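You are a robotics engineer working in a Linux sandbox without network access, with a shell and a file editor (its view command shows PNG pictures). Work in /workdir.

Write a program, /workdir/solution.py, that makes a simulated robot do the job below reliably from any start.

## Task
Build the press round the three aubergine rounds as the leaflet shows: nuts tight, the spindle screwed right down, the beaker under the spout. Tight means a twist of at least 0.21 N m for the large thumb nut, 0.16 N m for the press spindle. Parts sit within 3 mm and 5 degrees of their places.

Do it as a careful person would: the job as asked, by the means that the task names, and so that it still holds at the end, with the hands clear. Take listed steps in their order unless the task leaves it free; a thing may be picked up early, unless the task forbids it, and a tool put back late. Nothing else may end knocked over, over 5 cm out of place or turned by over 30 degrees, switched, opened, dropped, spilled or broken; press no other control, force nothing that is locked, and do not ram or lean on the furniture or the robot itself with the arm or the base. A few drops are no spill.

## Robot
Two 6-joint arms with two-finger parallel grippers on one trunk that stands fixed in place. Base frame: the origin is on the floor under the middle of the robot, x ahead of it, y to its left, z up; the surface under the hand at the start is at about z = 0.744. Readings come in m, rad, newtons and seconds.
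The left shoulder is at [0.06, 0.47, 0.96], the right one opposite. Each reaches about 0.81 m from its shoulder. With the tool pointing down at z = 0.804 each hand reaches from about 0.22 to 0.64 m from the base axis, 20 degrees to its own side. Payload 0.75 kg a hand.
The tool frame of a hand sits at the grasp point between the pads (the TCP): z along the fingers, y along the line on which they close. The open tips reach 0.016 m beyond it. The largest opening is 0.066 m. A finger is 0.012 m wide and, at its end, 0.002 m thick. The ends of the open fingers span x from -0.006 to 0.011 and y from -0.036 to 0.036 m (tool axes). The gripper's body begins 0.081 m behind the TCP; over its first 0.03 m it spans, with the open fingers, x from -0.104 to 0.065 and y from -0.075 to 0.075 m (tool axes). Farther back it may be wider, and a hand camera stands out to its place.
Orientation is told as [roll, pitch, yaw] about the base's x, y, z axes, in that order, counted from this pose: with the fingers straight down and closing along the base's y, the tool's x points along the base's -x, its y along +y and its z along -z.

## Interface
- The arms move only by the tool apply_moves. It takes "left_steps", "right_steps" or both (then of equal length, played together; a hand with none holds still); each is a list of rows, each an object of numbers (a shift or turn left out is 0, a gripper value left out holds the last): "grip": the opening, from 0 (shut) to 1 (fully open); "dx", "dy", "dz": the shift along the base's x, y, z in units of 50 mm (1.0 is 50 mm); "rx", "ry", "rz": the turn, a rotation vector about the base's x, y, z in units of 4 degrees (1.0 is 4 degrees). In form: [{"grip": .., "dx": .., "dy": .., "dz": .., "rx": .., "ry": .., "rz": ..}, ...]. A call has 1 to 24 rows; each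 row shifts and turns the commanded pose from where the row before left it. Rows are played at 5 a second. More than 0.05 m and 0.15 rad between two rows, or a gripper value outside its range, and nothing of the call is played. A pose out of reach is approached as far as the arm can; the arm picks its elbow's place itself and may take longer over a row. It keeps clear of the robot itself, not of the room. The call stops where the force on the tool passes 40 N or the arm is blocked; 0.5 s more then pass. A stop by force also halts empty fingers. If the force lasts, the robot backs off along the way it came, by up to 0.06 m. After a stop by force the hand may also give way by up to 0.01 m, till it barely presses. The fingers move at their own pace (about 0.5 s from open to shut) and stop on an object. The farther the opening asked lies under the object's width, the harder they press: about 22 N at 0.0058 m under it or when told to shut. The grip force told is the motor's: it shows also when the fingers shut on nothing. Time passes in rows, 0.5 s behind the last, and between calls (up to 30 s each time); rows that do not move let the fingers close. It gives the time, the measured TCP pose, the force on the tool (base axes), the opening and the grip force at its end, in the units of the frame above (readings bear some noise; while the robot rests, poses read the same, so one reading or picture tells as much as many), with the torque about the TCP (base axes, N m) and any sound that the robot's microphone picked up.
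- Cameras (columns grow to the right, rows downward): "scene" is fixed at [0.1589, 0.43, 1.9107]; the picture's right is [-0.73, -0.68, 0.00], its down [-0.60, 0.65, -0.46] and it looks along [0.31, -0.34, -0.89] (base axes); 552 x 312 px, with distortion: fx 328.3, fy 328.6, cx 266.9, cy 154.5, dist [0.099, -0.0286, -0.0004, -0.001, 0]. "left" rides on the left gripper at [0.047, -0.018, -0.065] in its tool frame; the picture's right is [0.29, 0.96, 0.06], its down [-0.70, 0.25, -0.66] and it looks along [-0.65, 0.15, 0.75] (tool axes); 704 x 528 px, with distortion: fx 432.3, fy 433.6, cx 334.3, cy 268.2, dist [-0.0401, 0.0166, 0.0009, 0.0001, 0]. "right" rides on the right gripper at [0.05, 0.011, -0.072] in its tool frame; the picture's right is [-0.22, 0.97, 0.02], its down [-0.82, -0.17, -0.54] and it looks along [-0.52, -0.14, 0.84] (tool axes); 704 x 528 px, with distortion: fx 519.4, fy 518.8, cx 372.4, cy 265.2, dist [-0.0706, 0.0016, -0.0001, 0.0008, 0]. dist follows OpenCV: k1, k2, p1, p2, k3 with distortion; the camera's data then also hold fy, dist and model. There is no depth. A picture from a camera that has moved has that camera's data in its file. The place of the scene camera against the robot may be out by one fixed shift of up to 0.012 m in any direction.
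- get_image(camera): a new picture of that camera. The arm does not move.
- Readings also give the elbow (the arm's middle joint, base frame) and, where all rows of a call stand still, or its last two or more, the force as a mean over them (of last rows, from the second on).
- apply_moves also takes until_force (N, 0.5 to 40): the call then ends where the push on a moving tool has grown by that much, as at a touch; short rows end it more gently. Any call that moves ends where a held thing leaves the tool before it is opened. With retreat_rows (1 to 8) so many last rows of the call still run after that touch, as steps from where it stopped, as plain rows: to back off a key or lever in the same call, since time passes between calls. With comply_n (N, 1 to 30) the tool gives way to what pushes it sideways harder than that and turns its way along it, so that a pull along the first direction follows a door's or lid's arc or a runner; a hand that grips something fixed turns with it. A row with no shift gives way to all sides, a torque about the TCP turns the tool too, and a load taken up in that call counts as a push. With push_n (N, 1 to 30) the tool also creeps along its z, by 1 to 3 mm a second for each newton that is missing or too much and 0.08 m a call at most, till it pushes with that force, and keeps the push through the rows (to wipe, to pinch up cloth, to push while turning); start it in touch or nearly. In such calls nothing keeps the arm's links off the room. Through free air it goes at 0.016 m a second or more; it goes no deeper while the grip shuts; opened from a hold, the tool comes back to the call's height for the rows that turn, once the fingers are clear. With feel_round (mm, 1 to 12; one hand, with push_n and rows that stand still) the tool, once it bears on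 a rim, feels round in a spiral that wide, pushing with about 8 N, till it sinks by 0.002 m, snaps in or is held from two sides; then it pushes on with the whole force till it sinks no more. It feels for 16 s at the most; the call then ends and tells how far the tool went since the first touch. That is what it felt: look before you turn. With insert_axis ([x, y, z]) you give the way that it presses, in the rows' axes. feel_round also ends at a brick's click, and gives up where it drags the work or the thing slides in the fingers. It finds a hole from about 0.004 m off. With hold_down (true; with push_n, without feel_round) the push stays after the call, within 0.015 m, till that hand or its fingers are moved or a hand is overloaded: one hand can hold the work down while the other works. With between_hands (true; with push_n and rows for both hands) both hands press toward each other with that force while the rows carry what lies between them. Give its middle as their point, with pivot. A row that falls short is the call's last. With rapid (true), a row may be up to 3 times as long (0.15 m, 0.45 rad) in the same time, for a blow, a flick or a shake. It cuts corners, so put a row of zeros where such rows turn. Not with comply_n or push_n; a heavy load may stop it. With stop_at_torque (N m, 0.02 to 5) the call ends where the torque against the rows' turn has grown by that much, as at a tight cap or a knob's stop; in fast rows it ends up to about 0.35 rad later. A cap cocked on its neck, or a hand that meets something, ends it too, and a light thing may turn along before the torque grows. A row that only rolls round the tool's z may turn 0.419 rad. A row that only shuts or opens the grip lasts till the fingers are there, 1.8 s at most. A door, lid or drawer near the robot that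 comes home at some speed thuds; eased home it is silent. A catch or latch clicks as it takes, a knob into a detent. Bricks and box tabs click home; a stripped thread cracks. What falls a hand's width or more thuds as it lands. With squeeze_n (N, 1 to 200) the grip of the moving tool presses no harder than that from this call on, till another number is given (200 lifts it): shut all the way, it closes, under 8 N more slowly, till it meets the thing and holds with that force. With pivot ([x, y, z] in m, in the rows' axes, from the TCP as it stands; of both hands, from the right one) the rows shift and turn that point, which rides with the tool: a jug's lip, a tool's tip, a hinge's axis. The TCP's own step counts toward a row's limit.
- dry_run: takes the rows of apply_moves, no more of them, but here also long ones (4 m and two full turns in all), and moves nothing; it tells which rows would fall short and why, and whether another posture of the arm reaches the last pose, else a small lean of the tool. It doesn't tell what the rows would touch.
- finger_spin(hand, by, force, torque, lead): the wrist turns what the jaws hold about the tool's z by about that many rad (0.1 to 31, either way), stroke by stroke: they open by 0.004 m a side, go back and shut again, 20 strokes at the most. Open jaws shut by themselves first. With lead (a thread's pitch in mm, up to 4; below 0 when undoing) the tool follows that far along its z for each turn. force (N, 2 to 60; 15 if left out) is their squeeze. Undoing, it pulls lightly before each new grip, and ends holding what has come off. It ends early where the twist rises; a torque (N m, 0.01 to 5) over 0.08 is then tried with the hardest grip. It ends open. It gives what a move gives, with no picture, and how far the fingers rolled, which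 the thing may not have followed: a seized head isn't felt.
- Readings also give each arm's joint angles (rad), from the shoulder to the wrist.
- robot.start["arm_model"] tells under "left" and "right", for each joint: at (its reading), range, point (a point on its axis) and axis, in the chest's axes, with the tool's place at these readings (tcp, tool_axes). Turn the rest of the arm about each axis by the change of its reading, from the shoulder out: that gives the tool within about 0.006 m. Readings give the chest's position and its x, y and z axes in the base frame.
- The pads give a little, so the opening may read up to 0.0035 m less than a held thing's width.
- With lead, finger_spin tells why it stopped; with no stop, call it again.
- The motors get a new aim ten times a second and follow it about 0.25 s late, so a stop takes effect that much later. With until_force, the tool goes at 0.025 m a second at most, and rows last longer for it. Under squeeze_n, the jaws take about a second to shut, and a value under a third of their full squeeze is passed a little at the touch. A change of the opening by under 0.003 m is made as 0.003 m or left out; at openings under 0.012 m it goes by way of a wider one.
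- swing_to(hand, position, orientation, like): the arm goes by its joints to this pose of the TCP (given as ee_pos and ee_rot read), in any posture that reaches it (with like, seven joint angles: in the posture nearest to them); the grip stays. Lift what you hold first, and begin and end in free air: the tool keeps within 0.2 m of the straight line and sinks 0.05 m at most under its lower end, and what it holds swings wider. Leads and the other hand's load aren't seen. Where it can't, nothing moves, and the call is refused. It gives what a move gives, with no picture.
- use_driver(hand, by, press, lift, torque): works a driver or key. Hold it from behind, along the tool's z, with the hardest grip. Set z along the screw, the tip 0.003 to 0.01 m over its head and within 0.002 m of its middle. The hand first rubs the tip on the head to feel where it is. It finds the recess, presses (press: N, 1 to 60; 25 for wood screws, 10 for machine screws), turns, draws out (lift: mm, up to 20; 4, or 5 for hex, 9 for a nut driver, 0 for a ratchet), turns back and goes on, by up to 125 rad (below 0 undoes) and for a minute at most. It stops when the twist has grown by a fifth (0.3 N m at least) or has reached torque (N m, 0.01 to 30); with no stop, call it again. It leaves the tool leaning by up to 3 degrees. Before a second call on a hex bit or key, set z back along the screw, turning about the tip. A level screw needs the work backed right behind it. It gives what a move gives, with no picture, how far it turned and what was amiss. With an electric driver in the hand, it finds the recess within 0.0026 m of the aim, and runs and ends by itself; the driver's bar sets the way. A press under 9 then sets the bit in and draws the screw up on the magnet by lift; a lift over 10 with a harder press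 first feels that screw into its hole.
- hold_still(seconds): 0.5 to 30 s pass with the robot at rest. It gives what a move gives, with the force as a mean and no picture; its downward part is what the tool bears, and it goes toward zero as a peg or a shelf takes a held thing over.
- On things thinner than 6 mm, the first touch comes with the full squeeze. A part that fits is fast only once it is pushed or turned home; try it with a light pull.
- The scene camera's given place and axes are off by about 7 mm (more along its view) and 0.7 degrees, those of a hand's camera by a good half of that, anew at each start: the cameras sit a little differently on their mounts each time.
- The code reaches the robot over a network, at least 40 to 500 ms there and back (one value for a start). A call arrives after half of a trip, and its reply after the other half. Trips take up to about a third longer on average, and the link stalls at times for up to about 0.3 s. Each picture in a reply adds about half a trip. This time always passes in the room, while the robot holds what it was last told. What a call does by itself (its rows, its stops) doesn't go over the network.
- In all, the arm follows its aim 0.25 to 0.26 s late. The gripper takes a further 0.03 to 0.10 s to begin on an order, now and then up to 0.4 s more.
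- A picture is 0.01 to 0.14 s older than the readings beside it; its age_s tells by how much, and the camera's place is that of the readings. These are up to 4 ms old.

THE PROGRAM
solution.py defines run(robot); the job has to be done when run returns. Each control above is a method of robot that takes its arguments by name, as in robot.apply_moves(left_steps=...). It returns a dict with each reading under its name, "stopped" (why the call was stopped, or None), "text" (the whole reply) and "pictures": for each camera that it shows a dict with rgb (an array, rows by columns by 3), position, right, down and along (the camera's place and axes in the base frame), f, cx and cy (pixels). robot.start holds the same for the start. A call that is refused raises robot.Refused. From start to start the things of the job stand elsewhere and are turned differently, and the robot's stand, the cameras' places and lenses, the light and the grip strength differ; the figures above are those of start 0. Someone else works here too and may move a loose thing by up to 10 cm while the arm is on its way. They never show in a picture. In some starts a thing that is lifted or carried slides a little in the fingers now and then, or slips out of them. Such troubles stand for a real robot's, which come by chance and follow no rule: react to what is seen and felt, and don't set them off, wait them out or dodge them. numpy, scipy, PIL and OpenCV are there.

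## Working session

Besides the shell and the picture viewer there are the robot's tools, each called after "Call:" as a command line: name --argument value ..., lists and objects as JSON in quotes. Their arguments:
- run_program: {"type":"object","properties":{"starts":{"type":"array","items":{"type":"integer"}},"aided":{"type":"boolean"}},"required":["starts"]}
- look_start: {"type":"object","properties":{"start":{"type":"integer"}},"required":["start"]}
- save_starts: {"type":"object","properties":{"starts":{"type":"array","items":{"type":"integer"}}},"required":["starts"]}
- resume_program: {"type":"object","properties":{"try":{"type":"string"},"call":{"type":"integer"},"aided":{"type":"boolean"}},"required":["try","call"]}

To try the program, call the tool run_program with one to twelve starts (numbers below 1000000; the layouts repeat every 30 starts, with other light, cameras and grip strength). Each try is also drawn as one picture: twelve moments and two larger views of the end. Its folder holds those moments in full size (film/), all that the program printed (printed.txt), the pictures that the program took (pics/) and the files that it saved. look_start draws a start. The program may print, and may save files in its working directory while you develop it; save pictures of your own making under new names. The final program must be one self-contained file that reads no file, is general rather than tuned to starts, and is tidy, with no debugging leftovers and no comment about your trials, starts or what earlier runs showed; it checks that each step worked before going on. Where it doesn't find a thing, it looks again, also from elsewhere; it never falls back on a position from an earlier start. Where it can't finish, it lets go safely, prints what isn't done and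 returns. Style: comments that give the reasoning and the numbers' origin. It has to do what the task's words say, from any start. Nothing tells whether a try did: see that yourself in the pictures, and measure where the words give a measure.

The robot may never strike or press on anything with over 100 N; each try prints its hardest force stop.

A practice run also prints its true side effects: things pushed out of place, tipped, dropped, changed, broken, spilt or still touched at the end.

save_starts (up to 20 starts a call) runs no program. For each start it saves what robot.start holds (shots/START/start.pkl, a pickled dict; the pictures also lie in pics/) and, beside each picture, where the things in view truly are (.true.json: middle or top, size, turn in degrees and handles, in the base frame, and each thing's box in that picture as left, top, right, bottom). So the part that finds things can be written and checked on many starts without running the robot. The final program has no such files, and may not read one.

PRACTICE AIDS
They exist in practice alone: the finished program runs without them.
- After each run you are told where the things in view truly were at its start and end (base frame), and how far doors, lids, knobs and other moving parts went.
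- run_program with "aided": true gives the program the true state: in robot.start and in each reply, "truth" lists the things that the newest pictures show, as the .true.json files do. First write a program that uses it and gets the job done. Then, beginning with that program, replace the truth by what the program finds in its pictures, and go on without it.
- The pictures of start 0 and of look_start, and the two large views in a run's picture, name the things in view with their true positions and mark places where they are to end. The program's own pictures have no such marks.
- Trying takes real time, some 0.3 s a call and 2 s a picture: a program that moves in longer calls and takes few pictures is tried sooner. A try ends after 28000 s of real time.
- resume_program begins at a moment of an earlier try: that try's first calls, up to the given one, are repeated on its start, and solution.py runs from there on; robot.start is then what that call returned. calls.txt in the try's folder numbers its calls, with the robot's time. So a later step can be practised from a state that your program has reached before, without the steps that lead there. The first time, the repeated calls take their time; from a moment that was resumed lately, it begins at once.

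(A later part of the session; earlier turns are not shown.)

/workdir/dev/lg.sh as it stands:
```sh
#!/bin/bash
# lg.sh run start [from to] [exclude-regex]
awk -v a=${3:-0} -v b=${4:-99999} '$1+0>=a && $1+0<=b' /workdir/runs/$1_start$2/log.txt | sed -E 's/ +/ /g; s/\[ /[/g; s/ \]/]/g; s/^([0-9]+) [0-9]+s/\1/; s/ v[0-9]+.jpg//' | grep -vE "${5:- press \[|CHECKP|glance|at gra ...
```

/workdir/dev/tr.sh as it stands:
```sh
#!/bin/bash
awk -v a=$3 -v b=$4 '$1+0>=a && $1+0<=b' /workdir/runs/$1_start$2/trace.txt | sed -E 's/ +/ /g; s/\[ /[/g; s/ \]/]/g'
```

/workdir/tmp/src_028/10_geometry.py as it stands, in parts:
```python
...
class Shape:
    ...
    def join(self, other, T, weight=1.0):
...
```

```bash
cd /workdir; sed '/def best_stroke/,$d' src/65_planning.py; cat src/70_bench.py
```

```text
# ---------------------------------------------------------------- choosing grips

# What it costs when the fingertips, or the rest of the hand, keep only so many mm from other things.
CRAMP = ((-1, 0, 1.5, 3, 6, 12), (99, 3, 0.8, 0.3, 0, 0), (99, 12, 6, 2.5, 0.8, 0))
HOPELESS = 60
REGRIP = 5
# A part at the edge of reach can be taken at a slant (degrees of tilt and turn); it then tips into the closing grip.
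SLANTS = sorted(itertools.product(range(-24, 25, 8), range(-36, 37, 12)), key=lambda slant: abs(slant[0]) + abs(slant[1]))


def strain(arm, poses, opening, heights, rise, limit=HOPELESS):
    """What speaks against each tool pose, if the hand also has to reach so much higher; exact up to the limit."""
    q = arm.joints(poses)
    room = np.minimum(leeway(q), leeway(arm.joints(shift(z=rise) @ poses)))
    lean = np.arccos(np.clip(-poses[..., 2, 2], -1, 1))
    cost = 3 * np.clip(1 - room / 0.25, 0, 1) ** 2 + 0.7 * lean ** 2 + 0.2 * q[..., 3] ** 2 + 0.03 * q[..., 5] ** 2
    # Closing askew, one finger comes first and shoves the part.
    cost += 4 * abs(poses[..., 2, 1]) + 99 * (room < 0) + 99 * (lean > 92 * DEG)
    points = hand_points(opening)
    for clouds, prices in zip((points[:1], points[1:]), CRAMP[1:]):
        worth = cost < limit
        cost[worth] += np.interp(heights.clearance(poses[worth], *clouds), CRAMP[0], prices)
    return cost


def grip_costs(arm, kind, T, heights, spare, rise, slants=((0, 0),)):
    """For each of the kind's grasps on a part at T: the least cost, and that tool pose."""
    square = T @ kind.likes @ np.array([grasp.tool for grasp in kind.grasps])[:, None]
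    pads, hinges = square[..., :3, :] @ np.r_[PAD, 1], unit(np.cross(square[..., :3, 1], UP))
    openings = np.array([grasp.opening(spare) for grasp in kind.grasps])
    costs, poses = np.full(len(square), 99.0), square[:, 0].copy()
    for tilt, yaw in slants:
        price = abs(tilt) / 4 + abs(yaw) / 2.5
        R = Rotation.from_rotvec(hinges.reshape(-1, 3) * tilt * DEG).as_matrix().reshape(*hinges.shape, 3)
        R = about(2, yaw * DEG) @ R @ square[..., :3, :3]
        options = frames(R, pads - R @ PAD + UP * abs(tilt) * 0.1 * MM)
        for opening in set(openings):
            these = np.flatnonzero(openings == opening)
            limits = np.minimum(costs[these], HOPELESS) - price
            for k, row, limit in zip(these, strain(arm, options[these], opening, heights, rise, limits[:, None]), limits):
                pose = options[k, row.argmin()]
                if row.min() < limit and not (price and kind.shape.holds(put(inv(T) @ pose, hand_points(opening)[0])).any()):
                    costs[k], poses[k] = row.min() + price, pose
    return costs, poses


class Leg:
    """One carry: the arm takes the part by a grasp at a tool pose, and brings it to its goal or to a spot."""

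    def __init__(self, cost, arm, grasp, pose, spot):
        self.cost, self.arm, self.grasp, self.pose, self.spot = cost, arm, grasp, pose, spot


def first_leg(arms, part, goal, rise, heights, spots):
    """The beginning of the cheapest way to the goal, setting the part down on up to two of the spots."""
    kind = part.kind
    own = np.array([grasp.cost for grasp in kind.grasps])

    def take(slants):
        costs, poses = zip(*[grip_costs(arm, kind, part.T, heights, 5, 0.025, slants) for arm in arms])
        return np.array(costs) + own, np.array(poses)

    # An unsteady grasp counts again where the part has to be fitted.
    onward = np.array([grip_costs(arm, kind, goal, heights, 2.5, rise)[0] for arm in arms]) + own
    taking, poses = take(SLANTS[:1])
    if (taking + onward).min() > onward.min() + 4:
        taking, poses = take(SLANTS)
    via = np.full(onward.shape, -1)
    if (taking + onward).min() > taking.min() + (own + onward).min() + REGRIP + 1 and len(spots):
        there = np.array([[grip_costs(arm, kind, T, heights, 5, 0.025)[0] for arm in arms] for T in spots])
        for _ in range(2):
            through = there + (there + own + onward).min((1, 2), keepdims=True) + REGRIP
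            via = np.where(through.min(0) < onward, through.argmin(0), via)
            onward = np.minimum(onward, through.min(0))
    total = taking + onward
    best = np.unravel_index(total.argmin(), total.shape)
    return Leg(total[best], arms[best[0]], kind.grasps[best[1]], poses[best], None if via[best] < 0 else spots[via[best]])


def easiest_order(arms, kind, press, bodies):
    """The order in which to fill a kind's places, and what each then costs.

    Staves get in each other's way: the one that is easiest with all others there comes last, and so on.
    """
    own = np.array([grasp.cost for grasp in kind.grasps])
    left, order, costs = [Body(kind.shape, press @ place) for place in kind.places], [], []

    def cost(part):
        heights = Heights([body for body in (*bodies, *left) if body is not part], press[2, 3] - 0.01)
        goal = shift(z=kind.drop) @ part.T
        rise = press[2, 3] + kind.clear - goal[2, 3]
        return min((grip_costs(arm, kind, goal, heights, 2.5, rise)[0] + 2 * own + 99 * kind.too_low).min()
                   + REGRIP * (arm.side != kind.side) for arm in arms)

    while left:
        least, last = min((cost(left[k]), k) for k in (range(len(left)) if len(kind.places) > 3 else [-1]))
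        order.insert(0, inv(press) @ left.pop(last).T)
        costs.insert(0, least)
    return order, costs


# ---------------------------------------------------------------- knowing what is where

BOARD_HEIGHT = 0.755        # a first guess; the pictures give the true one
PARKED = np.array([0.27, 0.55, 1.08])


def lattice(x, y, z):
    """Points all over a level rectangle."""
    return np.array([(a, b, z) for a in np.linspace(*x, 10) for b in np.linspace(*y, 10)])


class Bench:
    """The robot's picture of the table, and the looking that keeps it true."""

    def __init__(self, rig):
        self.rig = rig
        self.parts = []
        self.press = Body(base_shape(0.96), shift(0.55, 0, BOARD_HEIGHT))
        self.board = Body(Shape(), self.press.T)
        self.beam = Body(Shape().block((0, 170), (-800, 800), (0, 840)), np.eye(4))
        self.unknown = [Body(Shape().block((350, 950), (-700, 800), (0, 1000)), np.eye(4))]

    @property
    def table(self):
        return self.board.T[2, 3] - BOARD * self.board.shape.mm

    @property
    def bodies(self):
        return [self.board, self.press, *self.parts]

    @property
    def built(self):
        return [self.press, *[part for part in self.parts if part.place is not None]]

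    def around(self, point, reach=0.2):
        return [self.board, self.press, *[part for part in self.parts if norm(part.middle - point) < reach]]

    def heights(self, without=None, extra=()):
        return Heights([b for b in (*self.bodies, self.beam, *self.unknown, *extra) if b is not without], self.table)

    def room_for(self, arm):
        return Room(arm, self.heights(arm.held))

    def move(self, arm, T, room=None):
        goal = arm.joints(T)
        path = leeway(goal) > -0.05 and (room or self.room_for(arm)).route(goal)
        if not path:
            raise Mishap(f"the {arm.side} arm has no way to get there")
        if not arm.follow(path):
            raise Mishap(f"the {arm.side} arm was stopped on its way")

    def park(self, arm):
        home = frame(DOWN, PARKED * [1, arm.sign, 1])
        if norm(gap(home, arm.T)[:3]) > 0.03:
            self.move(arm, home)

    def ready_to_look(self, arm):
        """Open the fingers, which would fill the picture. Returns the arm's room."""
        if arm.opening < WIDEST - 2 * MM:
            if self.heights().clearance(arm.T[None], np.concatenate(hand_points(66)))[0] < 6:
                self.park(arm)
            arm.grip(WIDEST)
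        return self.room_for(arm)

    def inspect(self, arm, points, distances, slope, without=None, then=None):
        """Pictures that show the points from about these distances, and from different sides.

        slope is how steeply they should look down; the last one is taken near the tool pose `then`.
        """
        target, room = points.mean(0), self.ready_to_look(arm)
        poses, eyes = room.viewpoints([target], min(distances))
        unseen = ~arm.view.shows((points - poses[:, None, :3, 3]) @ poses[:, :3, :3])
        for body in (*self.around(target), arm.other.body()):
            if body is not without:
                there = inv(body.T)
                unseen |= np.array([body.shape.hides(put(there, eyes), point, -MM) for point in put(there, points)]).T
        q, ways = arm.joints(poses), unit(target - eyes)
        cost = 4 * unseen.mean(1) + 2 * (np.arcsin(-ways[:, 2]) - slope) ** 2 + 0.1 * q[:, 3] ** 2
        pictures = []
        for distance in distances:
            travel = abs(q - arm.q).max(1)
            if then is not None:
                travel = travel * (len(pictures) == 0) + 2 * abs(q - arm.joints(then)).max(1)
            best = (cost + 8 * abs(norm(target - eyes) - distance) + 0.35 * travel + 0.2 * (travel > 0.01)).argmin()
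            if abs(q[best] - arm.q).max() > 0.01:
                self.move(arm, poses[best], room)
            pictures.append(arm.look())
            cost += 2.5 * np.exp(-(angle_between(ways, ways[best]) / 0.7) ** 2)
        return pictures

    def scan(self, arm, points, count):
        """So many pictures that between them show each point often, from steeply above and close by."""
        room = self.ready_to_look(arm)
        poses, eyes = room.viewpoints(points, 0.26)
        sights = eyes[:, None] - points
        worth = arm.view.shows((points - poses[:, None, :3, 3]) @ poses[:, :3, :3]) * unit(sights)[..., 2] ** 3
        worth *= np.minimum(0.3 / norm(sights), 1)
        wanted, chosen, pictures = np.ones(len(points)), [], []
        for _ in range(count):
            chosen.append((worth @ wanted).argmax())
            wanted *= 1 - 0.65 * worth[chosen[-1]]
            worth[norm(eyes - eyes[chosen[-1]]) < 0.07] *= 0.2
        while chosen:
            chosen.sort(key=lambda k: -abs(arm.joints(poses[k]) - arm.q).max())
            self.move(arm, poses[chosen.pop()], room)
            pictures.append(arm.look())
        return pictures

    def set_press(self, T):
        for part in self.built[1:]:
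            part.T = T @ inv(self.press.T) @ part.T
        self.press.T = T

    def register(self, pictures, slides=(1, 4)):
        """Fit the pictures to the press, which may have slid by so many mm on its board. Tells whether it shows."""
        others = self.around(self.press.T[:3, 3] + 0.1 * UP, 0.3)[2:]
        for slide in slides:
            seen, spread = Body(self.press.shape, self.press.T), doubt((slide, slide, 0.05), (0.01, 0.01, 0.4 * slide))
            search(pictures, seen, spread + doubt(0.7, 0.05), others, 1500 + 400 * slide)
            priors = {seen: (self.press.T, spread), **{picture: (picture.T, doubt(0.7, 0.15)) for picture in pictures}}
            refine(pictures, [seen], priors, others)
            note("press", gap(seen.T, self.press.T) * 1000, [agreement([p], seen, others)[0] for p in pictures], *[gap(p.T, priors[p][0]) * 1000 for p in pictures])
            if agreement(pictures, seen, others)[0] > 0.3:
                self.set_press(seen.T)
                return True
            for picture in pictures:
                picture.T = priors[picture][0]
        return False

    def find_press(self, arm, slides):
        points = put(self.press.T, np.array([(*p, z) for p in ngon(6, 68) for z in (12, 74)]) * self.press.shape.mm)
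        if not self.register(self.inspect(arm, points, [0.25, 0.25], 55 * DEG), slides):
            raise Mishap("the press is not to be seen")

    def view_press(self, arm):
        """Pictures of the press in postures that differ enough to tell the arm's faults apart."""
        ahead, pictures = heading(self.press.T[:3, 3] - arm.shoulder), []
        room = self.room_for(arm)
        for toward, back, height, lean, roll in (
                (ahead, 0.22, 1.08, 0, 0), (ahead, 0.17, 0.97, 15, 0), (0, 0.17, 0.97, 15, 0),
                (ahead / 2, 0.2, 0.93, 30, 0), (-1.2 * arm.sign, 0.2, 1.0, 20, 0),
                (ahead, 0.13, 1.08, 25, 70), (ahead, 0.16, 1.08, 25, -50)):
            T = frame(leaned(toward, lean * DEG, roll * arm.sign * DEG), self.press.T[:3, 3] * [1, 1, 0] + height * UP)
            T = shift(*-back * about(2, toward)[:, 0]) @ T
            while arm.joints(T)[2] < LOWEST[2] + 0.17:
                T = shift(*-5 * MM * about(2, ahead)[:, 0]) @ T
            self.move(arm, arm.true_pose(np.clip(arm.joints(T), LOWEST, HIGHEST)), room)
            pictures.append(arm.look())
        self.park(arm)
        arm.find_mount(pictures)
        return pictures

    def calibrate(self, tray):
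        """Learn the arms' faults and the kit's scale from the press, whose tray should be at that point."""
        self.press.T = self.board.T = shift(*tray[:2], BOARD_HEIGHT)
        # Till they are found, the parts, the press and the leaflet get a wide berth.
        berth = Shape().block((-190, 300), (-600, 600), (0, 118)).block((-40, 40), (-125, 125), (0, 245))
        self.unknown = [Body(berth.block((190, 400), (-280, 280), (0, 330)), self.press.T)]
        pictures = [picture for arm in self.rig.arms for picture in self.view_press(arm)]
        scale = 0.96
        for spread in (doubt(17, (2, 2, 4)), doubt(2, 0.7)):
            sightings, scores = [], []
            for picture in pictures:
                picture.arm.place_camera(picture)
                seen = Body(self.press.shape, self.press.T)
                search([picture], seen, spread, tries=10000)
                search([picture], seen, 0.3 * spread)
                information = refine([picture], [seen], {seen: (self.press.T, doubt(30, 5))})
                sightings.append((picture, inv(picture.T) @ seen.T, information))
                scores.append(agreement([picture], seen)[0])
            scale *= fit_faults(self.rig.arms, self.press, sightings)
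            self.press.shape = base_shape(scale)
            note("calibrated", scale, np.array(scores), self.press.T[:3, 3])
        self.board, self.kinds = Body(board_shape(scale), self.press.T), leaflet(scale)
        self.unknown = [Body(Shape().block((-190, 230), (-600, 600), (0, 108)), self.press.T)]
        return np.median(scores) > 0.4

    def survey(self):
        arms = self.rig.arms
        self.rig.play({arm: arm.line(frame(DOWN, [*arm.T[:2, 3], PARKED[2]]), 0.03) for arm in arms}, touching=True)
        for arm in sorted(arms, key=lambda arm: -arm.sign * arm.T[1, 3]):
            self.park(arm)
        for arm in (None, *arms):
            if arm:
                self.move(arm, frame(leaned(-0.6 * arm.sign, 0), (0.33, 0.2 * arm.sign, 1.1)))
            if self.calibrate(red_ring(arm.look() if arm else self.rig.scene(), BOARD_HEIGHT + 0.065)):
                break
        else:
            raise Mishap("the press's base is not to be seen")
        for arm in arms:
            # Each arm takes its half of the board and the table round it; the tall parts stand in front.
            points = np.r_[lattice((-160, 270), (90, 540), 5), lattice((-140, 20), (140, 410), 100)]
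            points = put(self.board.T, points * [1, arm.sign, 1] * self.board.shape.mm)
            pictures = self.scan(arm, points, 12)
            self.park(arm)
            match(pictures[::2], self.board, doubt((2, 2, 0.05), (0.01, 0.01, 0.4)), [self.press])
            plan = Plan(pictures, points, [self.board, self.press])
            note("board", gap(self.board.T, self.press.T) * 1000)
            for kind in sorted(self.kinds, key=lambda kind: -kind.radius):
                if kind.side == arm.side:
                    self.discover(plan, kind)
        for kind in self.kinds:
            if self.missing(kind):
                self.hunt(kind)
        self.unknown = []

    def nearer_arm(self, point):
        return min(self.rig.arms, key=lambda arm: norm(point - arm.shoulder))

    def hunt(self, kind, near=None):
        """Look for a missing part, patch by patch, beginning where it was last known to be."""
        if near is None:
            near = put(self.board.T, [0.1, 0.3 if kind.side == "left" else -0.3, 0])
        across = [(x, y) for x in (0.3, 0.5, 0.7) for y in self.board.T[1, 3] + np.arange(-0.5, 0.51, 0.2)]
        for x, y in [near[:2], *sorted(np.array(across), key=lambda centre: norm(centre - near[:2]))]:
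            points = lattice((x - 0.12, x + 0.12), (y - 0.12, y + 0.12), self.board.T[2, 3])
            points[::2] += 2 * kind.middle
            arm = self.nearer_arm(points.mean(0))
            self.park(arm.other)
            plan = Plan(self.scan(arm, points, 5), points, [self.board, self.press])
            self.discover(plan, kind)
            self.discover(plan, kind, self.press.T[2, 3] + np.multiply((10.4, 16, FLOOR), self.press.shape.mm))
            note("hunted", x, y, self.missing(kind), show=(plan.pictures, [p for p in self.parts if p.kind is kind], []))
            if not self.missing(kind):
                return
        raise Mishap(f"a {kind.name} is not to be found")

    def missing(self, kind):
        return len(kind.places) - sum(part.kind is kind for part in self.parts)

    def settle(self, part):
        """Stand the part on what is just under it: pictures from above tell its height least well."""
        heights = self.heights(part)
        points = put(part.T, np.concatenate(part.shape.corners))
        gaps = points[:, 2] - heights.map[heights.cells(points)]
        gaps = gaps[abs(gaps) < 5 * MM]
        if len(gaps):
            part.T = shift(z=-gaps.min() - 0.5 * MM) @ part.T

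    def drafts(self, plan, kind, rests, count, ledges=()):
        """The likeliest parts of a kind in the plan, on the ledges or else on the table or the board, best first."""
        grounds = ledges if len(ledges) else np.linspace(self.table, self.board.T[2, 3], 3)
        drawn = ((score, Part(kind, T)) for score, T in plan.guesses(kind, rests, grounds))
        found = []
        for score, part in itertools.islice((pair for pair in drawn if not self.overlaps(pair[1], 10 * MM)), count):
            pictures = [picture for picture in plan.pictures if picture.shows(put(part.T, kind.points)).mean() > 0.3]
            pictures = sorted(pictures, key=lambda picture: norm(picture.eye - part.middle))[:6]
            spread = doubt((2, 2, 3), (kind.rocks, kind.rocks, 8), lever=part.T[:3, 3] - part.middle)
            found.append((score + match(pictures, part, part.unsure(spread), self.around(part.middle), 800), part))
        note(kind.name, np.sort([score for score, _ in found])[::-1])
        return sorted(found, key=lambda pair: -pair[0])

    def discover(self, plan, kind, ledges=()):
        """Add the missing parts of a kind that the plan shows, lying in a usual way or else in any."""
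        for rests in (kind.rests[:kind.usual], kind.rests[kind.usual:]):
            if rests and self.missing(kind):
                for score, part in self.drafts(plan, kind, rests, (len(rests) + 1) * (self.missing(kind) + 2), ledges):
                    # True parts score 0.6 to 1.5, chance likenesses mostly under 0.5.
                    if score > 0.58 and self.missing(kind) and not self.overlaps(part, 4 * MM):
                        self.parts.append(part)
                        self.settle(part)

    def overlaps(self, part, lift):
        """Whether the part, even if it were so much higher, would lie within other things."""
        core = part.middle + 0.9 * (put(part.T, part.kind.points) - part.middle)
        inside = [body.shape.holds(put(inv(body.T), core + lift * UP)) for body in self.around(part.middle)]
        return np.any(inside, 0).mean() > 0.12
```

```bash
cd /workdir; dev/lg.sh 031 0 425 560 ' press \[|CHECKP|glance' | cut -c1-110; cat dev/ed.py
```

```text
426 followed stave [0.58] [-0.11 0.42 -0.16 1.92 -1.05 5.3]
426 checked 0.403 0.329 [-0.31 0.31 -0.16] 
426 NEXT fit stave 
433 followed stave [0.55] [-1.09 0.6 -0.28 -1.26 -1.89 -11.02]
435 plan stave left 1.676 11.267 [0. -0.38 -0.92] [-0.13 0.36 -0.92] False 
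437 at grasp [0.06 0.15 0.24 0.68 -0.21 5.51] 
438 gripped 10.300 11.267 [0.16 0.05 0.04 0.68 -0.21 5.51] 
439 turn 1.532 
448 followed stave [0.54 0.5 0.51] [-0.22 0.58 0.02 -3.97 -4.8 -27.77]
459 followed stave [0.44 0.38 0.38] [-0.98 -0.34 -0.34 -6.89 12.91 -8.78]
460 peck [0. 0.] [0.92 -5.14 -1.22] [12.4 -10.3 11.7] 
461 peck [0. 0.] [1.46 -2.37 -1.82] [8.8 -8.1 9.7] 
462 peck [0. 0.] [-0.04 1.3 -1.67] [6.2 -4.8 9.4] 
463 peck [0. 0.] [-0.89 1.65 -1.69] [-2.1 2.6 6.] 
464 peck [0. 0.] [0.31 -0.22 -2.17] [4.7 -3.3 8.7] 
465 peck [-0.2 0.] [-0.34 0.86 -1.5] [3.6 -2.2 8.7] 
466 peck [-0.2 -0.2] [0.79 -0.5 -2.35] [7.7 -6.8 10.2] 
467 peck [-0.4 -0.2] [0.49 -0.55 -2.34] [8.7 -6. 10.6] 
474 followed stave [0.48 0.46 0.42] [-0.34 4.41 1.73 65.46 9.63 -11.71]
475 peck [0. 0.] [1.31 -1.17 -1.02] [5.4 -5.3 9.1] 
476 peck [0. 0.] [1.4 -2.02 -1.32] [8.5 -6.2 10.5] 
477 peck [0. 0.] [1.42 -0.43 -1.38] [7.3 -5.9 8.8] 
478 peck [0. 0.] [-0.05 0.86 -1.12] [3.1 -2.6 8.] 
479 peck [0. -0.2] [1.55 -0.41 -1.59] [7.1 -4. 9.1] 
480 peck [0. -0.2] [0.4 0.14 -1.33] [6.4 -4.3 9.] 
481 peck [-0.2 -0.2] [0.02 0.25 -1.34] [6.1 -3.7 9.2] 
482 peck [-0.4 -0.4] [0.43 -0.06 -1.45] [5.7 -3.5 8.7] 
487 followed stave [0.56] [-2.12 8.24 1.34 94.11 21.54 -1.41]
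488 peck [0. 0.] [1.56 -0.36 -1.52] [4.5 -3. 8.5] 
489 peck [0. 0.] [1.76 -0.84 -1.5] [0. 0.4 5.7] 
490 peck [0. 0.] [0.8 -0.35 -1.12] [-4. 3.3 3.8] 
491 peck [-0.2 0.] [-0.16 -1.22 -0.53] [5.9 -2.5 9.8] 
492 peck [-0.2 0.2] [-0.6 -0.04 -0.29] [1.4 -0.2 7.5] 
493 peck [0. 0.2] [-1.29 0.1 -0.22] [1.2 0.1 7.] 
494 peck [0.2 0.2] [0.58 -0.1 -0.5] [5.8 -2.1 8.1] 
495 peck [0. 0.4] [-0.5 -0.2 -0.21] [5.6 -2.8 9.3] 
495 MISHAP the stave does not go in ['persist', 'fit', 'insert'] 
503 followed stave [0.55] [3.41 0.77 1.11 6.99 -45.18 -2.62]
515 followed stave [0.6] [0.1 -0.52 -0.65 -4.88 2.66 81.23]
518 plan stave left 1.651 11.267 [0. -0.38 -0.92] [-0.3 0.24 -0.92] False 
520 at grasp [-0.75 -0.18 -0.02 1.49 4.32 -1.5] 
521 gripped 10.300 11.267 [-0.65 -0.27 -0.22 1.49 4.32 -1.5] 
522 turn 1.523 
529 followed stave [0.53 0.53 0.42] [-0.12 0.73 0.08 -1.73 0.91 -2.54]
529 turn 1.551 
535 followed stave [0.62] [0.3 -0.5 -0.03 -4.33 -5.09 -28.7]
546 followed stave [0.47 0.46 0.43] [-0.77 0.13 0.01 4.43 5.91 5.31]
547 peck [0. 0.] [0.5 0.05 -4.77] [2.9 -2.4 4.8] 
548 placed [-0.06 0.4 -0.2 -0.61 -3.97 2.62] 
555 followed stave [0.61] [1.16 0.43 0.22 4.82 -18.34 6.05]
555 checked 0.421 1.141 [1.23 0.12 0.22] 
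555 NEXT fit stave 
def sub(f,a,b,n=1):
    import glob
    f=glob.glob(f'/workdir/src/{f}*')[0] if f[0].isdigit() else f
    s=open(f).read(); assert s.count(a)>=1,(f,a); assert n==0 or s.count(a)==n,(f,a,s.count(a)); open(f,'w').write(s.replace(a,b))
def fn(f,name,new):
    """replace def/class `name` (with decorators kept) by new text"""
    import glob,re
    f=glob.glob(f'/workdir/src/{f}*')[0] if f[0].isdigit() else f
    L=open(f).read().split('\n'); idx=[i for i,l in enumerate(L) if re.match(rf'\s*(def|class) {name}\b',l)]; assert len(idx)==1,(name,idx)
    i=idx[0]; ind=len(L[i])-len(L[i].lstrip()); j=i+1
    while j<len(L) and (not L[j].strip() or len(L[j])-len(L[j].lstrip())>ind): j+=1
    while not L[j-1].strip(): j-=1
    new=new.strip('\n')
    if not new:
        while j<len(L) and not L[j].strip(): j+=1
    open(f,'w').write('\n'.join(L[:i]+([new] if new else [])+L[j:]))
```

```bash
cd /workdir; dev/tr.sh 031 0 448 461; dev/tr.sh 031 0 536 547; cat dev/vw.py; python dev/vw.py 031 0:459 0:474 0:546
```

```text
449 956 l 2 F 1 [1.5 1.5 -2.7 2.36 5.6 -2.] dq [4.64 7.22 -4.96 -3.4 4.98 5.38] way [-1 1 -1 1 -1 -1] q [-0.66 0.73 0.69 -0.22 1.41 -2.49] F [-18.1, 15.0, -5.6] [0.08, 0.22, -0.08] 10.3
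450 957 l 2 F 1 [0.6 0.5 -1.03 -0.41 1.09 7.64] dq [0.88 -1.48 6.2 1. -5.54 -5.78] way [-1 -1 1 1 -1 -1] q [-0.67 0.72 0.7 -0.22 1.4 -2.5] F [21.7, -16.4, 6.9] [0.18, 0.31, -0.09] 10.3
451 959 l 7 F 1 [-0.8 0.39 1.05 2.55 -4.33 0.45] dq [-1.99 -6.28 7.5 5.35 -3.74 -2.44] way [-1 1 1 -1 -1 1] q [-0.67 0.71 1. -0.23 1.11 -2.42] F [3.3, -1.6, 5.3] [0.33, 0.26, -0.11] 10.3
452 960 l 2 F 1 [0.66 0.89 -0.71 6.58 -0.45 -0.91] dq [0.28 3.36 -5.26 6.03 5.51 -1.02] way [1 1 -1 -1 1 1] q [-0.67 0.73 0.97 -0.23 1.13 -2.42] F [-16.6, 12.8, -2.8] [-0.12, -0.33, 0.08] 10.3
454 969 r 42 F 1 [0.43 1.02 1.47 4.49 -5.41 -2.77] dq [1.54 -1.66 0.69 2.51 -7.15 -1.52] way [-1 1 1 1 -1 1] q [0.53 0.58 1.09 0.72 0.99 2.32] F [2.4, 1.4, 4.8] [-0.21, 0.11, 0.23] 66.0
457 976 r 25 F 1 [0.02 -0.27 -1.73 -4.27 2.91 0.39] dq [-0.67 2.45 -0.31 2.56 1.72 -2.81] way [1 1 1 1 1 -1] q [1.26 0.64 0.99 -0.65 1.12 1.74] F [-1.1, -4.4, 1.4] [0.1, -0.09, 0.08] 66.0
460 979 l 8 T 1 [0.39 -3.9 3.68 -13.57 -5.3 4.95] dq [-3.29 -0.96 -6.88 -5.67 -6.24 -6.39] way [-1 1 1 -1 -1 1] q [-0.68 0.72 1.01 -0.23 1.07 -2.43] F [12.4, -10.3, 11.7] [0.31, 0.34, -0.09] 10.3
461 981 l 8 T 1 [1.3 -3. 3.09 -12.72 -5.08 2.99] dq [-0.91 1. -8.68 -6.6 -4.66 -1.89] way [1 1 1 -1 -1 1] q [-0.67 0.71 1.02 -0.24 1.07 -2.42] F [8.8, -8.1, 9.7] [0.29, 0.29, -0.07] 10.3
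536 1142 l 2 F 1 [1.7 -0.14 -8.78 8.02 8.68 -0.58] dq [1.41 16.24 -2.5 0.29 -1.43 2.58] way [-1 1 -1 1 1 -1] q [-0.67 0.73 0.7 -0.22 1.4 -2.49] F [-18.8, 15.5, -8.6] [-0.29, -0.21, 0.03] 10.3
537 1144 l 2 F 1 [0.87 0.05 -2.4 4.9 1.09 -1.05] dq [0.08 7.41 -6.63 2.84 3.38 0.9] way [-1 -1 1 0 0 -1] q [-0.67 0.72 0.69 -0.21 1.4 -2.5] F [15.0, -11.8, 1.0] [-0.09, -0.09, 0.01] 10.3
538 1144 l 2 F 1 [-0.33 0.14 -0. -2.35 1.09 -0.74] dq [0.77 -2.96 5.87 -3.04 -3.15 1.9] way [0 -1 1 -1 -1 0] q [-0.67 0.71 0.7 -0.22 1.4 -2.49] F [16.8, -13.3, 4.2] [0.16, 0.18, -0.08] 10.3
539 1146 l 7 F 1 [0.76 -0.05 0.3 0.19 -2.52 -1.73] dq [0.42 1.48 -3.54 1.12 0.64 1.98] way [-1 1 1 -1 -1 1] q [-0.67 0.71 0.99 -0.24 1.11 -2.42] F [2.3, -2.2, 5.1] [0.28, 0.24, -0.1] 10.3
540 1149 r 9 F 1 [-0.79 1.46 -1.28 -1.1 1.87 1.08] dq [3.04 2.25 -0.28 -0.84 -1.25 1.83] way [-1 1 -1 -1 1 -1] q [0.53 0.57 1.11 0.72 1. 2.32] F [-16.8, -8.4, -4.6] [0.21, -0.18, -0.27] 66.0
544 1161 r 51 F 1 [-0.19 -0.2 3.19 1.14 1.85 -3.17] dq [0.11 -2.99 -6.3 5.17 8.82 -3.88] way [-1 1 1 -1 -1 1] q [1.18 0.59 1.21 -0.69 0.94 1.1] F [0.8, 5.8, 5.0] [-0.27, 0.15, -0.26] 66.0
547 1164 l 8 T 1 [0.12 0.1 0.21 -0.61 -3.97 2.42] dq [-0.67 -3.22 5.59 2.32 -6.54 -1.99] way [1 1 1 -1 -1 1] q [-0.67 0.72 1.02 -0.24 1.08 -2.4] F [2.9, -2.4, 4.8] [0.29, 0.24, -0.13] 10.3
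#!/usr/bin/env python
# vw.py run start:call ... -> tmp/a.png
import sys,cv2,numpy as np
run=sys.argv[1]; ims=[]
for a in sys.argv[2:]:
    s,n=a.split(':'); im=cv2.imread(f'/workdir/runs/{run}_start{s}/v{int(n):04d}.jpg')
    for k in range(im.shape[1]//704):
        i=im[:,k*704:k*704+704].copy(); cv2.putText(i,a,(5,25),0,.8,(0,255,255),2); ims.append(i)
c=3 if len(ims)>4 or len(ims)==3 else 2
ims+=[ims[0]*0]*(-len(ims)%c)
o=np.vstack([np.hstack(ims[i:i+c]) for i in range(0,len(ims),c)]); z=min(1,1500/o.shape[1])
cv2.imwrite('/workdir/tmp/a.png',cv2.resize(o,None,fx=z,fy=z,interpolation=cv2.INTER_AREA))
```

View /workdir/tmp/a.png

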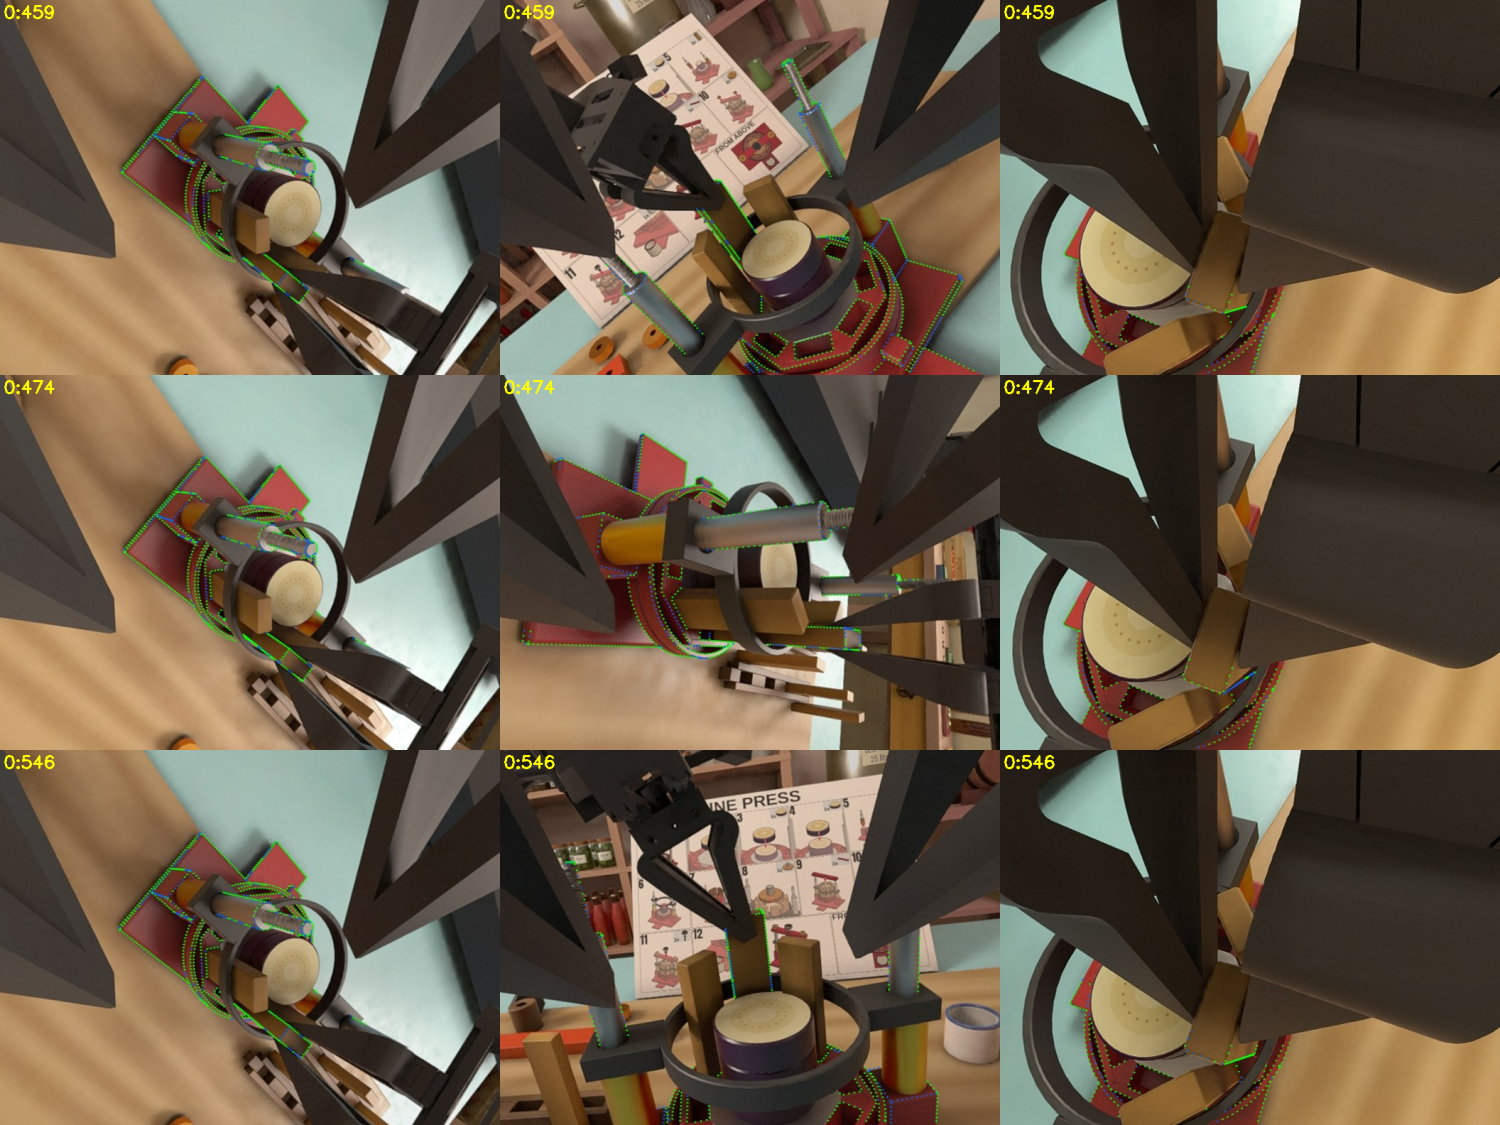

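```bash
cd /workdir; cat > dev/pk.py <<'E'
import sys,glob,re,collections
out=collections.defaultdict(list)
for run in sys.argv[1:]:
  for f in sorted(glob.glob(f'runs/{run}_start*/log.txt')):
    k=None;n=0
    for l in open(f):
        w=l.split()
        if len(w)<3: continue
        if w[2]=='NEXT':
            if n: out[k].append(n)
            k=' '.join(w[4:]); n=0
        if w[2]=='peck': n+=1
for k,v in out.items(): print(k,sorted(collections.Counter(v).items()))
E
python dev/pk.py 030 031; grep -h -A3 -E 'followed stave' runs/031_start{1,2,3,5,7,21}/log.txt | grep peck | sed -E 's/ +/ /g; s/\[ /[/g' | awk -F'[][]' '{split($4,a," "); if (a[3]>-3 || p) print; p=(a[3]>-3)}' | cut -c1-100; grep -h checked runs/031_start*/log.txt | awk '{print int($4*2)/2}' | sort -n | uniq -c
```

```text
a sleeve [(1, 11), (2, 3), (4, 1), (5, 1)]
a hoop [(1, 8)]
a stave [(1, 14), (2, 4), (3, 1)]
sleeve [(1, 12), (2, 2), (3, 1), (8, 1)]
hoop [(1, 6), (2, 1)]
stave [(1, 42), (2, 9), (3, 2), (4, 1), (9, 1), (25, 1)]
pressing plate [(1, 5), (2, 2)]
crossbar [(1, 6), (7, 1)]
thumb nut [(1, 6), (2, 2)]
spindle [(1, 1)]
422 1207s peck [0. 0.] [0.45 -2. -0.99] [-1.5 0.6 6.3] 
423 1212s peck [0. 0.] [0.24 -0.54 -4.33] [4. -3.5 6. ] 
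466 1328s peck [0. 0.] [0.74 -0.62 -0.75] [-4.8 3.6 5.1] 
467 1334s peck [-0.2 0. ] [-1.22 -1. -0.62] [-24.5 15.8 7.2] 
468 1339s peck [0. 0.2] [-0.21 1.05 -8.78] [-25.8 13.6 2.8] 
586 1674s peck [0. 0.] [1.54 -1.17 -0.29] [11.5 -6.6 9.8] 
587 1680s peck [0. 0.] [-0.34 -0.76 -2.98] [4.9 -1.8 5. ] 
588 1687s peck [0. 0.2] [1.57 -0.53 -0.52] [8.7 -4.9 10.5] 
627 1798s peck [0. 0.] [0.45 -0.09 -4.48] [2.4 -4.6 5.9] 
668 1910s peck [0. 0.] [1.78 -2.97 -1.17] [12.3 -15.6 7.5] 
669 1918s peck [0. 0.] [-0.29 -0.01 -5.45] [2.9 -3.5 4.8] 
377 1177s peck [0. 0.] [1.07 -0.25 -0.96] [1.8 -3.5 8. ] 
378 1183s peck [0. 0.] [0.39 -1.08 -4.74] [2.9 -2.7 5.9] 
388 1130s peck [0. 0.] [0.08 -1.36 0.44] [5.2 -4.2 13.3] 
389 1137s peck [0. 0.] [1.37 0.19 0.56] [-3.7 2.5 8.8] 
390 1145s peck [0. 0.] [0.99 -1.8 -0.3 ] [5.5 -5.5 13.4] 
403 1212s peck [0. 0.] [0.22 0.22 -5.14] [2.4 -2.4 4.8] 
638 1854s peck [0. 0.] [2.27 -1.13 -0.13] [0.5 -1.4 9.6] 
639 1861s peck [0. 0.] [0.54 0.07 -4.94] [2. -1.2 4.9] 
678 1971s peck [0. 0.] [-0.84 -0.31 -2.75] [2.1 -0.7 5. ] 
679 1978s peck [0.2 0. ] [-1.3 0.19 -3.83] [1.4 -0.8 5.6] 
430 1386s peck [0. 0.] [3.93 -1.89 -0.81] [9.6 -10.9 11.1] 
431 1391s peck [0. 0.] [-1.53 0.15 -5.61] [1.2 -2.6 5.3] 
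555 1775s peck [0. 0.] [1.49 0.17 -0.74] [-1.1 -1.6 8. ] 
556 1780s peck [0. 0.] [-0.23 -0.38 -4.35] [1.9 -3.5 4.4] 
592 1875s peck [0. 0.] [1.76 0.04 -1.17] [0.7 -2.1 7.6] 
593 1880s peck [0. 0.] [0.13 -0.55 -0.98] [-0.1 -0.2 8.5] 
594 1887s peck [0. 0.2] [0.21 0.19 -4.18] [1.6 -3.1 5.3] 
582 1774s peck [0. 0.] [1.78 -1.89 -0.53] [5.9 -8.5 12.5] 
583 1780s peck [0. 0.] [1.03 -0.27 -3.95] [2.9 -4.2 5.1] 
     42 0
     66 0.5
     11 1
      2 2
      2 5.5
      2 6
      3 7
      1 8
      1 10.5
```

```bash
cd /workdir; cat dev/s9.py; sed -n '70,200p' dev/d.py; grep -l nuts.pkl dev/*; cat src/20_shapes.py
```

```text
exec(open('dev/d.py').read())
np.set_printoptions(precision=2)
def note(*a,**k): pass
for n in map(int,sys.argv[1:]):
    b=cp(RUNS[n]+'/survey'); s=b.board.shape.mm
    b.press.T=b.board.T@shift(-92*s,15*s)@turn(UP,10*DEG)
    b.parts=[p for p in b.parts if p.kind.pitch]
    for k in b.kinds[:6]:
        for pl in k.places: q=Part(k,b.press.T@pl); q.place=pl; b.parts.append(q)
    out=[]
    for k in b.kinds[6:8]:
        for p,pl in zip([p for p in b.parts if p.kind is k],k.places):
            t=time.time(); leg=b.plan(p,pl); A=p.T@k.likes@leg.grasp.tool; sl=min(norm(rotvec(a[:3,:3].T@leg.pose[:3,:3])) for a in A)/DEG
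            out.append(f"{k.name[-3:]} d{norm((p.middle-leg.arm.shoulder)[:2]):.3f} c{leg.cost:.1f} {leg.arm.side[0]} w{leg.grasp.width*1000:.0f} sl{sl:.0f} {'RG' if leg.spot is not None else ''} {time.time()-t:.0f}s")
            p.T=b.press.T@pl; p.place=pl
    print(n,' | '.join(out),flush=True)
def survey(n,run='014'):
    S=pickle.load(open(f'runs/{run}_start{n}/survey.pkl','rb')); S['P']=[mkpic(d) for d in S['pics']]; return S
def truth(n):
    out={}
    for f in glob.glob(f'shots/{n}/pics/*.true.json'):
        for t in json.load(open(f))['things']: out[(t['name'],tuple(t['centre']))]=t
    return list(out.values())
def ortho(P,z,x=(.35,.85),y=(-.5,.65),res=.0007):
    G=np.stack(np.meshgrid(np.arange(x[1],x[0],-res),np.arange(y[1],y[0],-res),[z],indexing='ij'),-1)[:,:,0]
    out=np.zeros((*G.shape[:2],3),np.uint8); best=np.zeros(G.shape[:2])
    for p in P:
        u=p.pixels(G); w=unit(p.eye-G)[...,2]*p.free[p.cells(u)]; r=cv2.remap(p.rgb,u.astype(np.float32),None,cv2.INTER_LINEAR)
        m=w>best; out[m]=r[m]; best[m]=w[m]
    return out[...,::-1].copy()
def crops(P,pt,r,k=3,size=300):
    out=[]
    ring=np.array(pt)+r*.7*np.r_[np.eye(3),-np.eye(3),[[0,0,0]]]
    for p in sorted([p for p in P if p.shows(ring).sum()>=6],key=lambda p:norm(p.eye-pt)/p.K[0,0])[:k]:
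        u=p.pixels(np.array(pt)); z=size/2/(r*p.K[0,0]/norm(p.eye-pt))
        im=cv2.warpAffine(p.rgb[...,::-1],np.array([[-z,0,size/2+z*u[0]],[0,-z,size/2+z*u[1]]]),(size,size),flags=cv2.INTER_CUBIC)
        out.append((255*(im/255.)**.7).astype(np.uint8))
    return out
def layout(n):
    T=truth(n); s=max([t['size'] for t in T if 'hoop' in t['name']][0])/.2
    r=sorted([t for t in T if 'round' in t['name']],key=lambda t:t['centre'][1])[0]
    R=turn(UP,(r['yaw']+90)*DEG); B=shift(*r['centre'][:2],r['foot_top_z'][0])@R@shift(.089*s,.357*s)
    return s,B,T
def note(*a,show=None): print(*a)
class _U(pickle.Unpickler):
    def persistent_load(s,k): return globals()[k]
def cp(f):
    n,b=_U(open(f if f.endswith('pkl') else 'runs/%s/cp_%s.pkl'%tuple(f.split('/')),'rb')).load(); s=b.board.shape.mm/MM
    new={k.name:k for k in leaflet(s)}; b.kinds=list(new.values()); b.press.shape=base_shape(s); b.board.shape=board_shape(s)
    if any(k in f for k in ('019_','020_')):
        for o in (b.press,b.board): o.T=shift(z=-1.9*s*MM)@o.T
        for p in b.parts:
            if p.place is not None: p.place=shift(z=1.9*s*MM)@p.place
            elif p not in (b.rig.left.held,b.rig.right.held): p.T=shift(z=-1.2*MM)@p.T
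        if hasattr(b,'pl'): b.pl=shift(z=1.9*s*MM)@b.pl
    for p in b.parts: p.kind=new[p.kind.name]; p.shape=p.kind.shape
    return b
def took(run):
    calls=[int(l.split()[0]) for l in open(f'runs/{run}/calls.txt') if 'get_image' in l]
    files=sorted([f for f in glob.glob(f'runs/{run}/pics/*.png') if not os.path.basename(f).startswith('000')],key=lambda f:int(os.path.basename(f).split('_')[0]))
    return dict(zip(calls[::-1],files[::-1]))
def getpic(run,b,call,opening=.066):
    f=took(run)[call]; p=Picture({**json.load(open(f[:-3]+'json')),'rgb':cv2.imread(f)[...,::-1]})
    arm=b.rig.left if 'left' in f else b.rig.right
    p.arm,p.q,p.opening=arm,backward(arm.shoulder,p.T@inv(arm.told_mount)),opening
    return arm.place_camera(p)
RUNS={int(f.split('start')[1])%30:f[5:] for r in ('024','025','026','027','028','029','030') for f in glob.glob(f'runs/{r}_start*')}
def pictures(n):
    run=RUNS[n]; b=cp(run+'/survey'); last=[int(l.split()[0]) for l in open(f'runs/{run}/log.txt') if 'CHECKPOINT survey' in l][0]
    return b,[getpic(run,b,x) for x in sorted(took(run)) if x<=last]
dev/s10.py
dev/s11.py
dev/s12.py
dev/s15.py
# ---------------------------------------------------------------- the things
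# Sizes are in mm, measured in pictures of a full-size kit; all parts of a kit share one scale.

class Body:
    def __init__(self, shape, T):
        self.shape, self.T = shape, T


POST_Y, POST_TOP, STUD_TOP = 85, 190, 228
BLOCK_TOP, SLOT_BOTTOM, FLOOR = 64, 57.9, 73.9


def base_shape(scale):
    """The origin is under the middle of the foot, the spout points along -x."""
    shape = Shape(scale, 3)
    shape.box((-61.8, 61.8), (-99.8, 99.8), (2.5, 10.4), bevel=2)
    shape.box((-119.1, -61), (-29.7, 29.7), (2.5, 5.4), bevel=1)
    shape.cylinder(27, 10.4, 49.4, top=0, foot=0, sides=0)
    shape.cylinder(65.9, 49.4, 70, bevel=1).circle(62.6, 70)
    shape.prism(ngon(8, 56.8), 70, FLOOR, foot=0, sides=0)
    shape.box((-78, -64), (-7.9, 7.9), (50.3, 57.8), bevel=1.5)
    for k in range(8):
        slot = put(turn(UP, k * np.pi / 4), [(*p, FLOOR) for p in rectangle((39.45, 52.6), (-13.55, 13.55))])
        for i in range(4):
            shape.line(slot[i - 1], slot[i])
    for side in (1, -1):
        shape.box((-15.7, 15.7), (side * 69, side * 99.4), (10.4, BLOCK_TOP), bevel=1.5, foot=0.2, top=0.5)
        shape.cylinder(7.9, BLOCK_TOP, POST_TOP, (0, side * POST_Y), bevel=1, foot=0)
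        shape.cylinder(3.75, POST_TOP, STUD_TOP, (0, side * POST_Y), bevel=1, foot=0)
    return shape


BOARD = 12


def board_shape(scale):
    """The board with its racks, pegs and stand, and the leaflet behind it. The origin is the press's place."""
    shape = Shape(scale, 5).box((-139.3, 199.7), (-439.2, 439.2), (-BOARD, 0), bevel=1.5, foot=0.3)
    for x in (-91.6, -23.5):
        for side in (1, -1):
            shape.box((x + side * 7.2, x + side * 14.7), (158.8, 380.1), (0, 16))
        shape.block((x - 7, x + 7), (146.6, 165), (0, 16)).block((x - 7, x + 7), (374, 392.3), (0, 16))
    for y in (-344.4, -404.4):
        shape.cylinder(7.1, 0, 13.6, (5.2, y))
    shape.tube(6.7, 16.7, 0, 38.6, (140.7, 344.6), 12)
    low, high = ([(*p, z) for p in rectangle(x, (-218, 218))] for x, z in (((215, 400), -BOARD), ((325, 400), 305)))
    return shape.loft(low, high, top=0, foot=0, sides=0)


def hoop_shape(scale):
    shape = Shape(scale).tube(54.7, 58.7, 0.2, 13.8)
    for side in (1, -1):
        shape.box((-14.9, 14.9), (side * 56, side * 99.8), (0.2, 13.8))
        shape.circle(8.7, 13.8, (0, side * POST_Y)).circle(8.7, 0.2, (0, side * POST_Y), -1)
    return shape


def plate_shape(scale):
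    shape = Shape(scale, 2).cylinder(36.8, 0, 11.8, bevel=0.7, foot=0).circle(36.8, 1.5, face=-1, wall=1)
    return shape.cylinder(11.4, 11.8, 40.4, bevel=0.7, foot=0.5)


def crossbar_shape(scale):
    shape = Shape(scale).box((-15.9, 15.9), (-103, 103), (0.1, 15.9))
    for (z, face), (y, r) in itertools.product(((15.9, 1), (0.1, -1)), ((0, 6.6), (POST_Y, 4.5), (-POST_Y, 4.5))):
        shape.circle(r, z, (0, y), face)
    return shape


def nut_shape(scale):
    shape = Shape(scale, 1.5).prism(ngon(12, 15.5), 4.8, 14.8, sides=0).cylinder(9.3, 0, 4.8, top=0)
    for side in (1, -1):
        shape.line((0, 0, 4.8), (0, 0, 14.8), radius=15.8 * side)
    return shape.circle(4.1, 14.8).circle(4.1, 0, face=-1)


def spindle_shape(scale):
    shape = Shape(scale, 1.5).cylinder(5.65, 0, 35.8, bevel=1, top=0).cylinder(9.95, 35.8, 39.4)
    shape.cylinder(6, 39.4, 59.2, top=0.5, foot=0.5)
    a, b, c, d = ([(*p, z) for p in ngon(8, r)] for r, z in ((18.4, 59.2), (20.3, 61.1), (20.3, 71.2), (18.4, 73.1)))
    return shape.loft(a, b, 0.9, top=0, sides=0).loft(b, c, 0.9).loft(c, d, 0.9, foot=0, sides=0)


def beaker_shape(scale):
    return Shape(scale, 2).cylinder(22.2, 0, 37.4, bevel=1, foot=0).circle(21.6, 2.4, face=-1, wall=1).circle(18.8, 37.4)


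def finger_section(z, x0, x1, inner, outer, taper):
    return [(x0, inner, z), (x1, inner, z), (x1 - taper, outer, z), (x0 + taper, outer, z)]


def fingers_shape(opening):
    """Both fingers in the tool frame. Only their ends bear edges: these show the camera where it sits."""
    tip = finger_section(15.8, -1.6, 8.95, 0.27, 0.4, 0)
    pad = finger_section(-10, -9.9, 17.1, 2.3, 12.8, 3.5)
    knuckle = finger_section(-42, -22, 29, 3, 31, 5)
    root = finger_section(-70, -24, 29, 3, 42, 3)
    finger = Shape(step=1).loft(pad, tip, foot=0)
    finger.loft(knuckle, pad, top=0, foot=0, sides=0).loft(root, knuckle, top=0, foot=0, sides=0)
    out = shift(y=opening / 2)
    return Shape(step=1).join(finger, out).join(finger, np.diag([1.0, -1, 1, 1]) @ out)


@cache
def hand_shape(opening_mm):
    """The fingers, their carriages and rail, the bracket, the camera and the wrist."""
    shape, span = fingers_shape(opening_mm * MM), opening_mm / 2 + 42
    shape.block((-26, 30), (-span, span), (-80, -68)).block((-30, 32), (-76, 76), (-100, -80))
    shape.block((-106, -20), (-25, 25), (-138, -90)).block((28, 68), (-32, 32), (-105, -55))
    return shape.block((-32, 36), (-36, 36), (-225, -100))


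def forearm_shape():
    return Shape().block((-40, 300), (-38, 38), (-35, 35))
```

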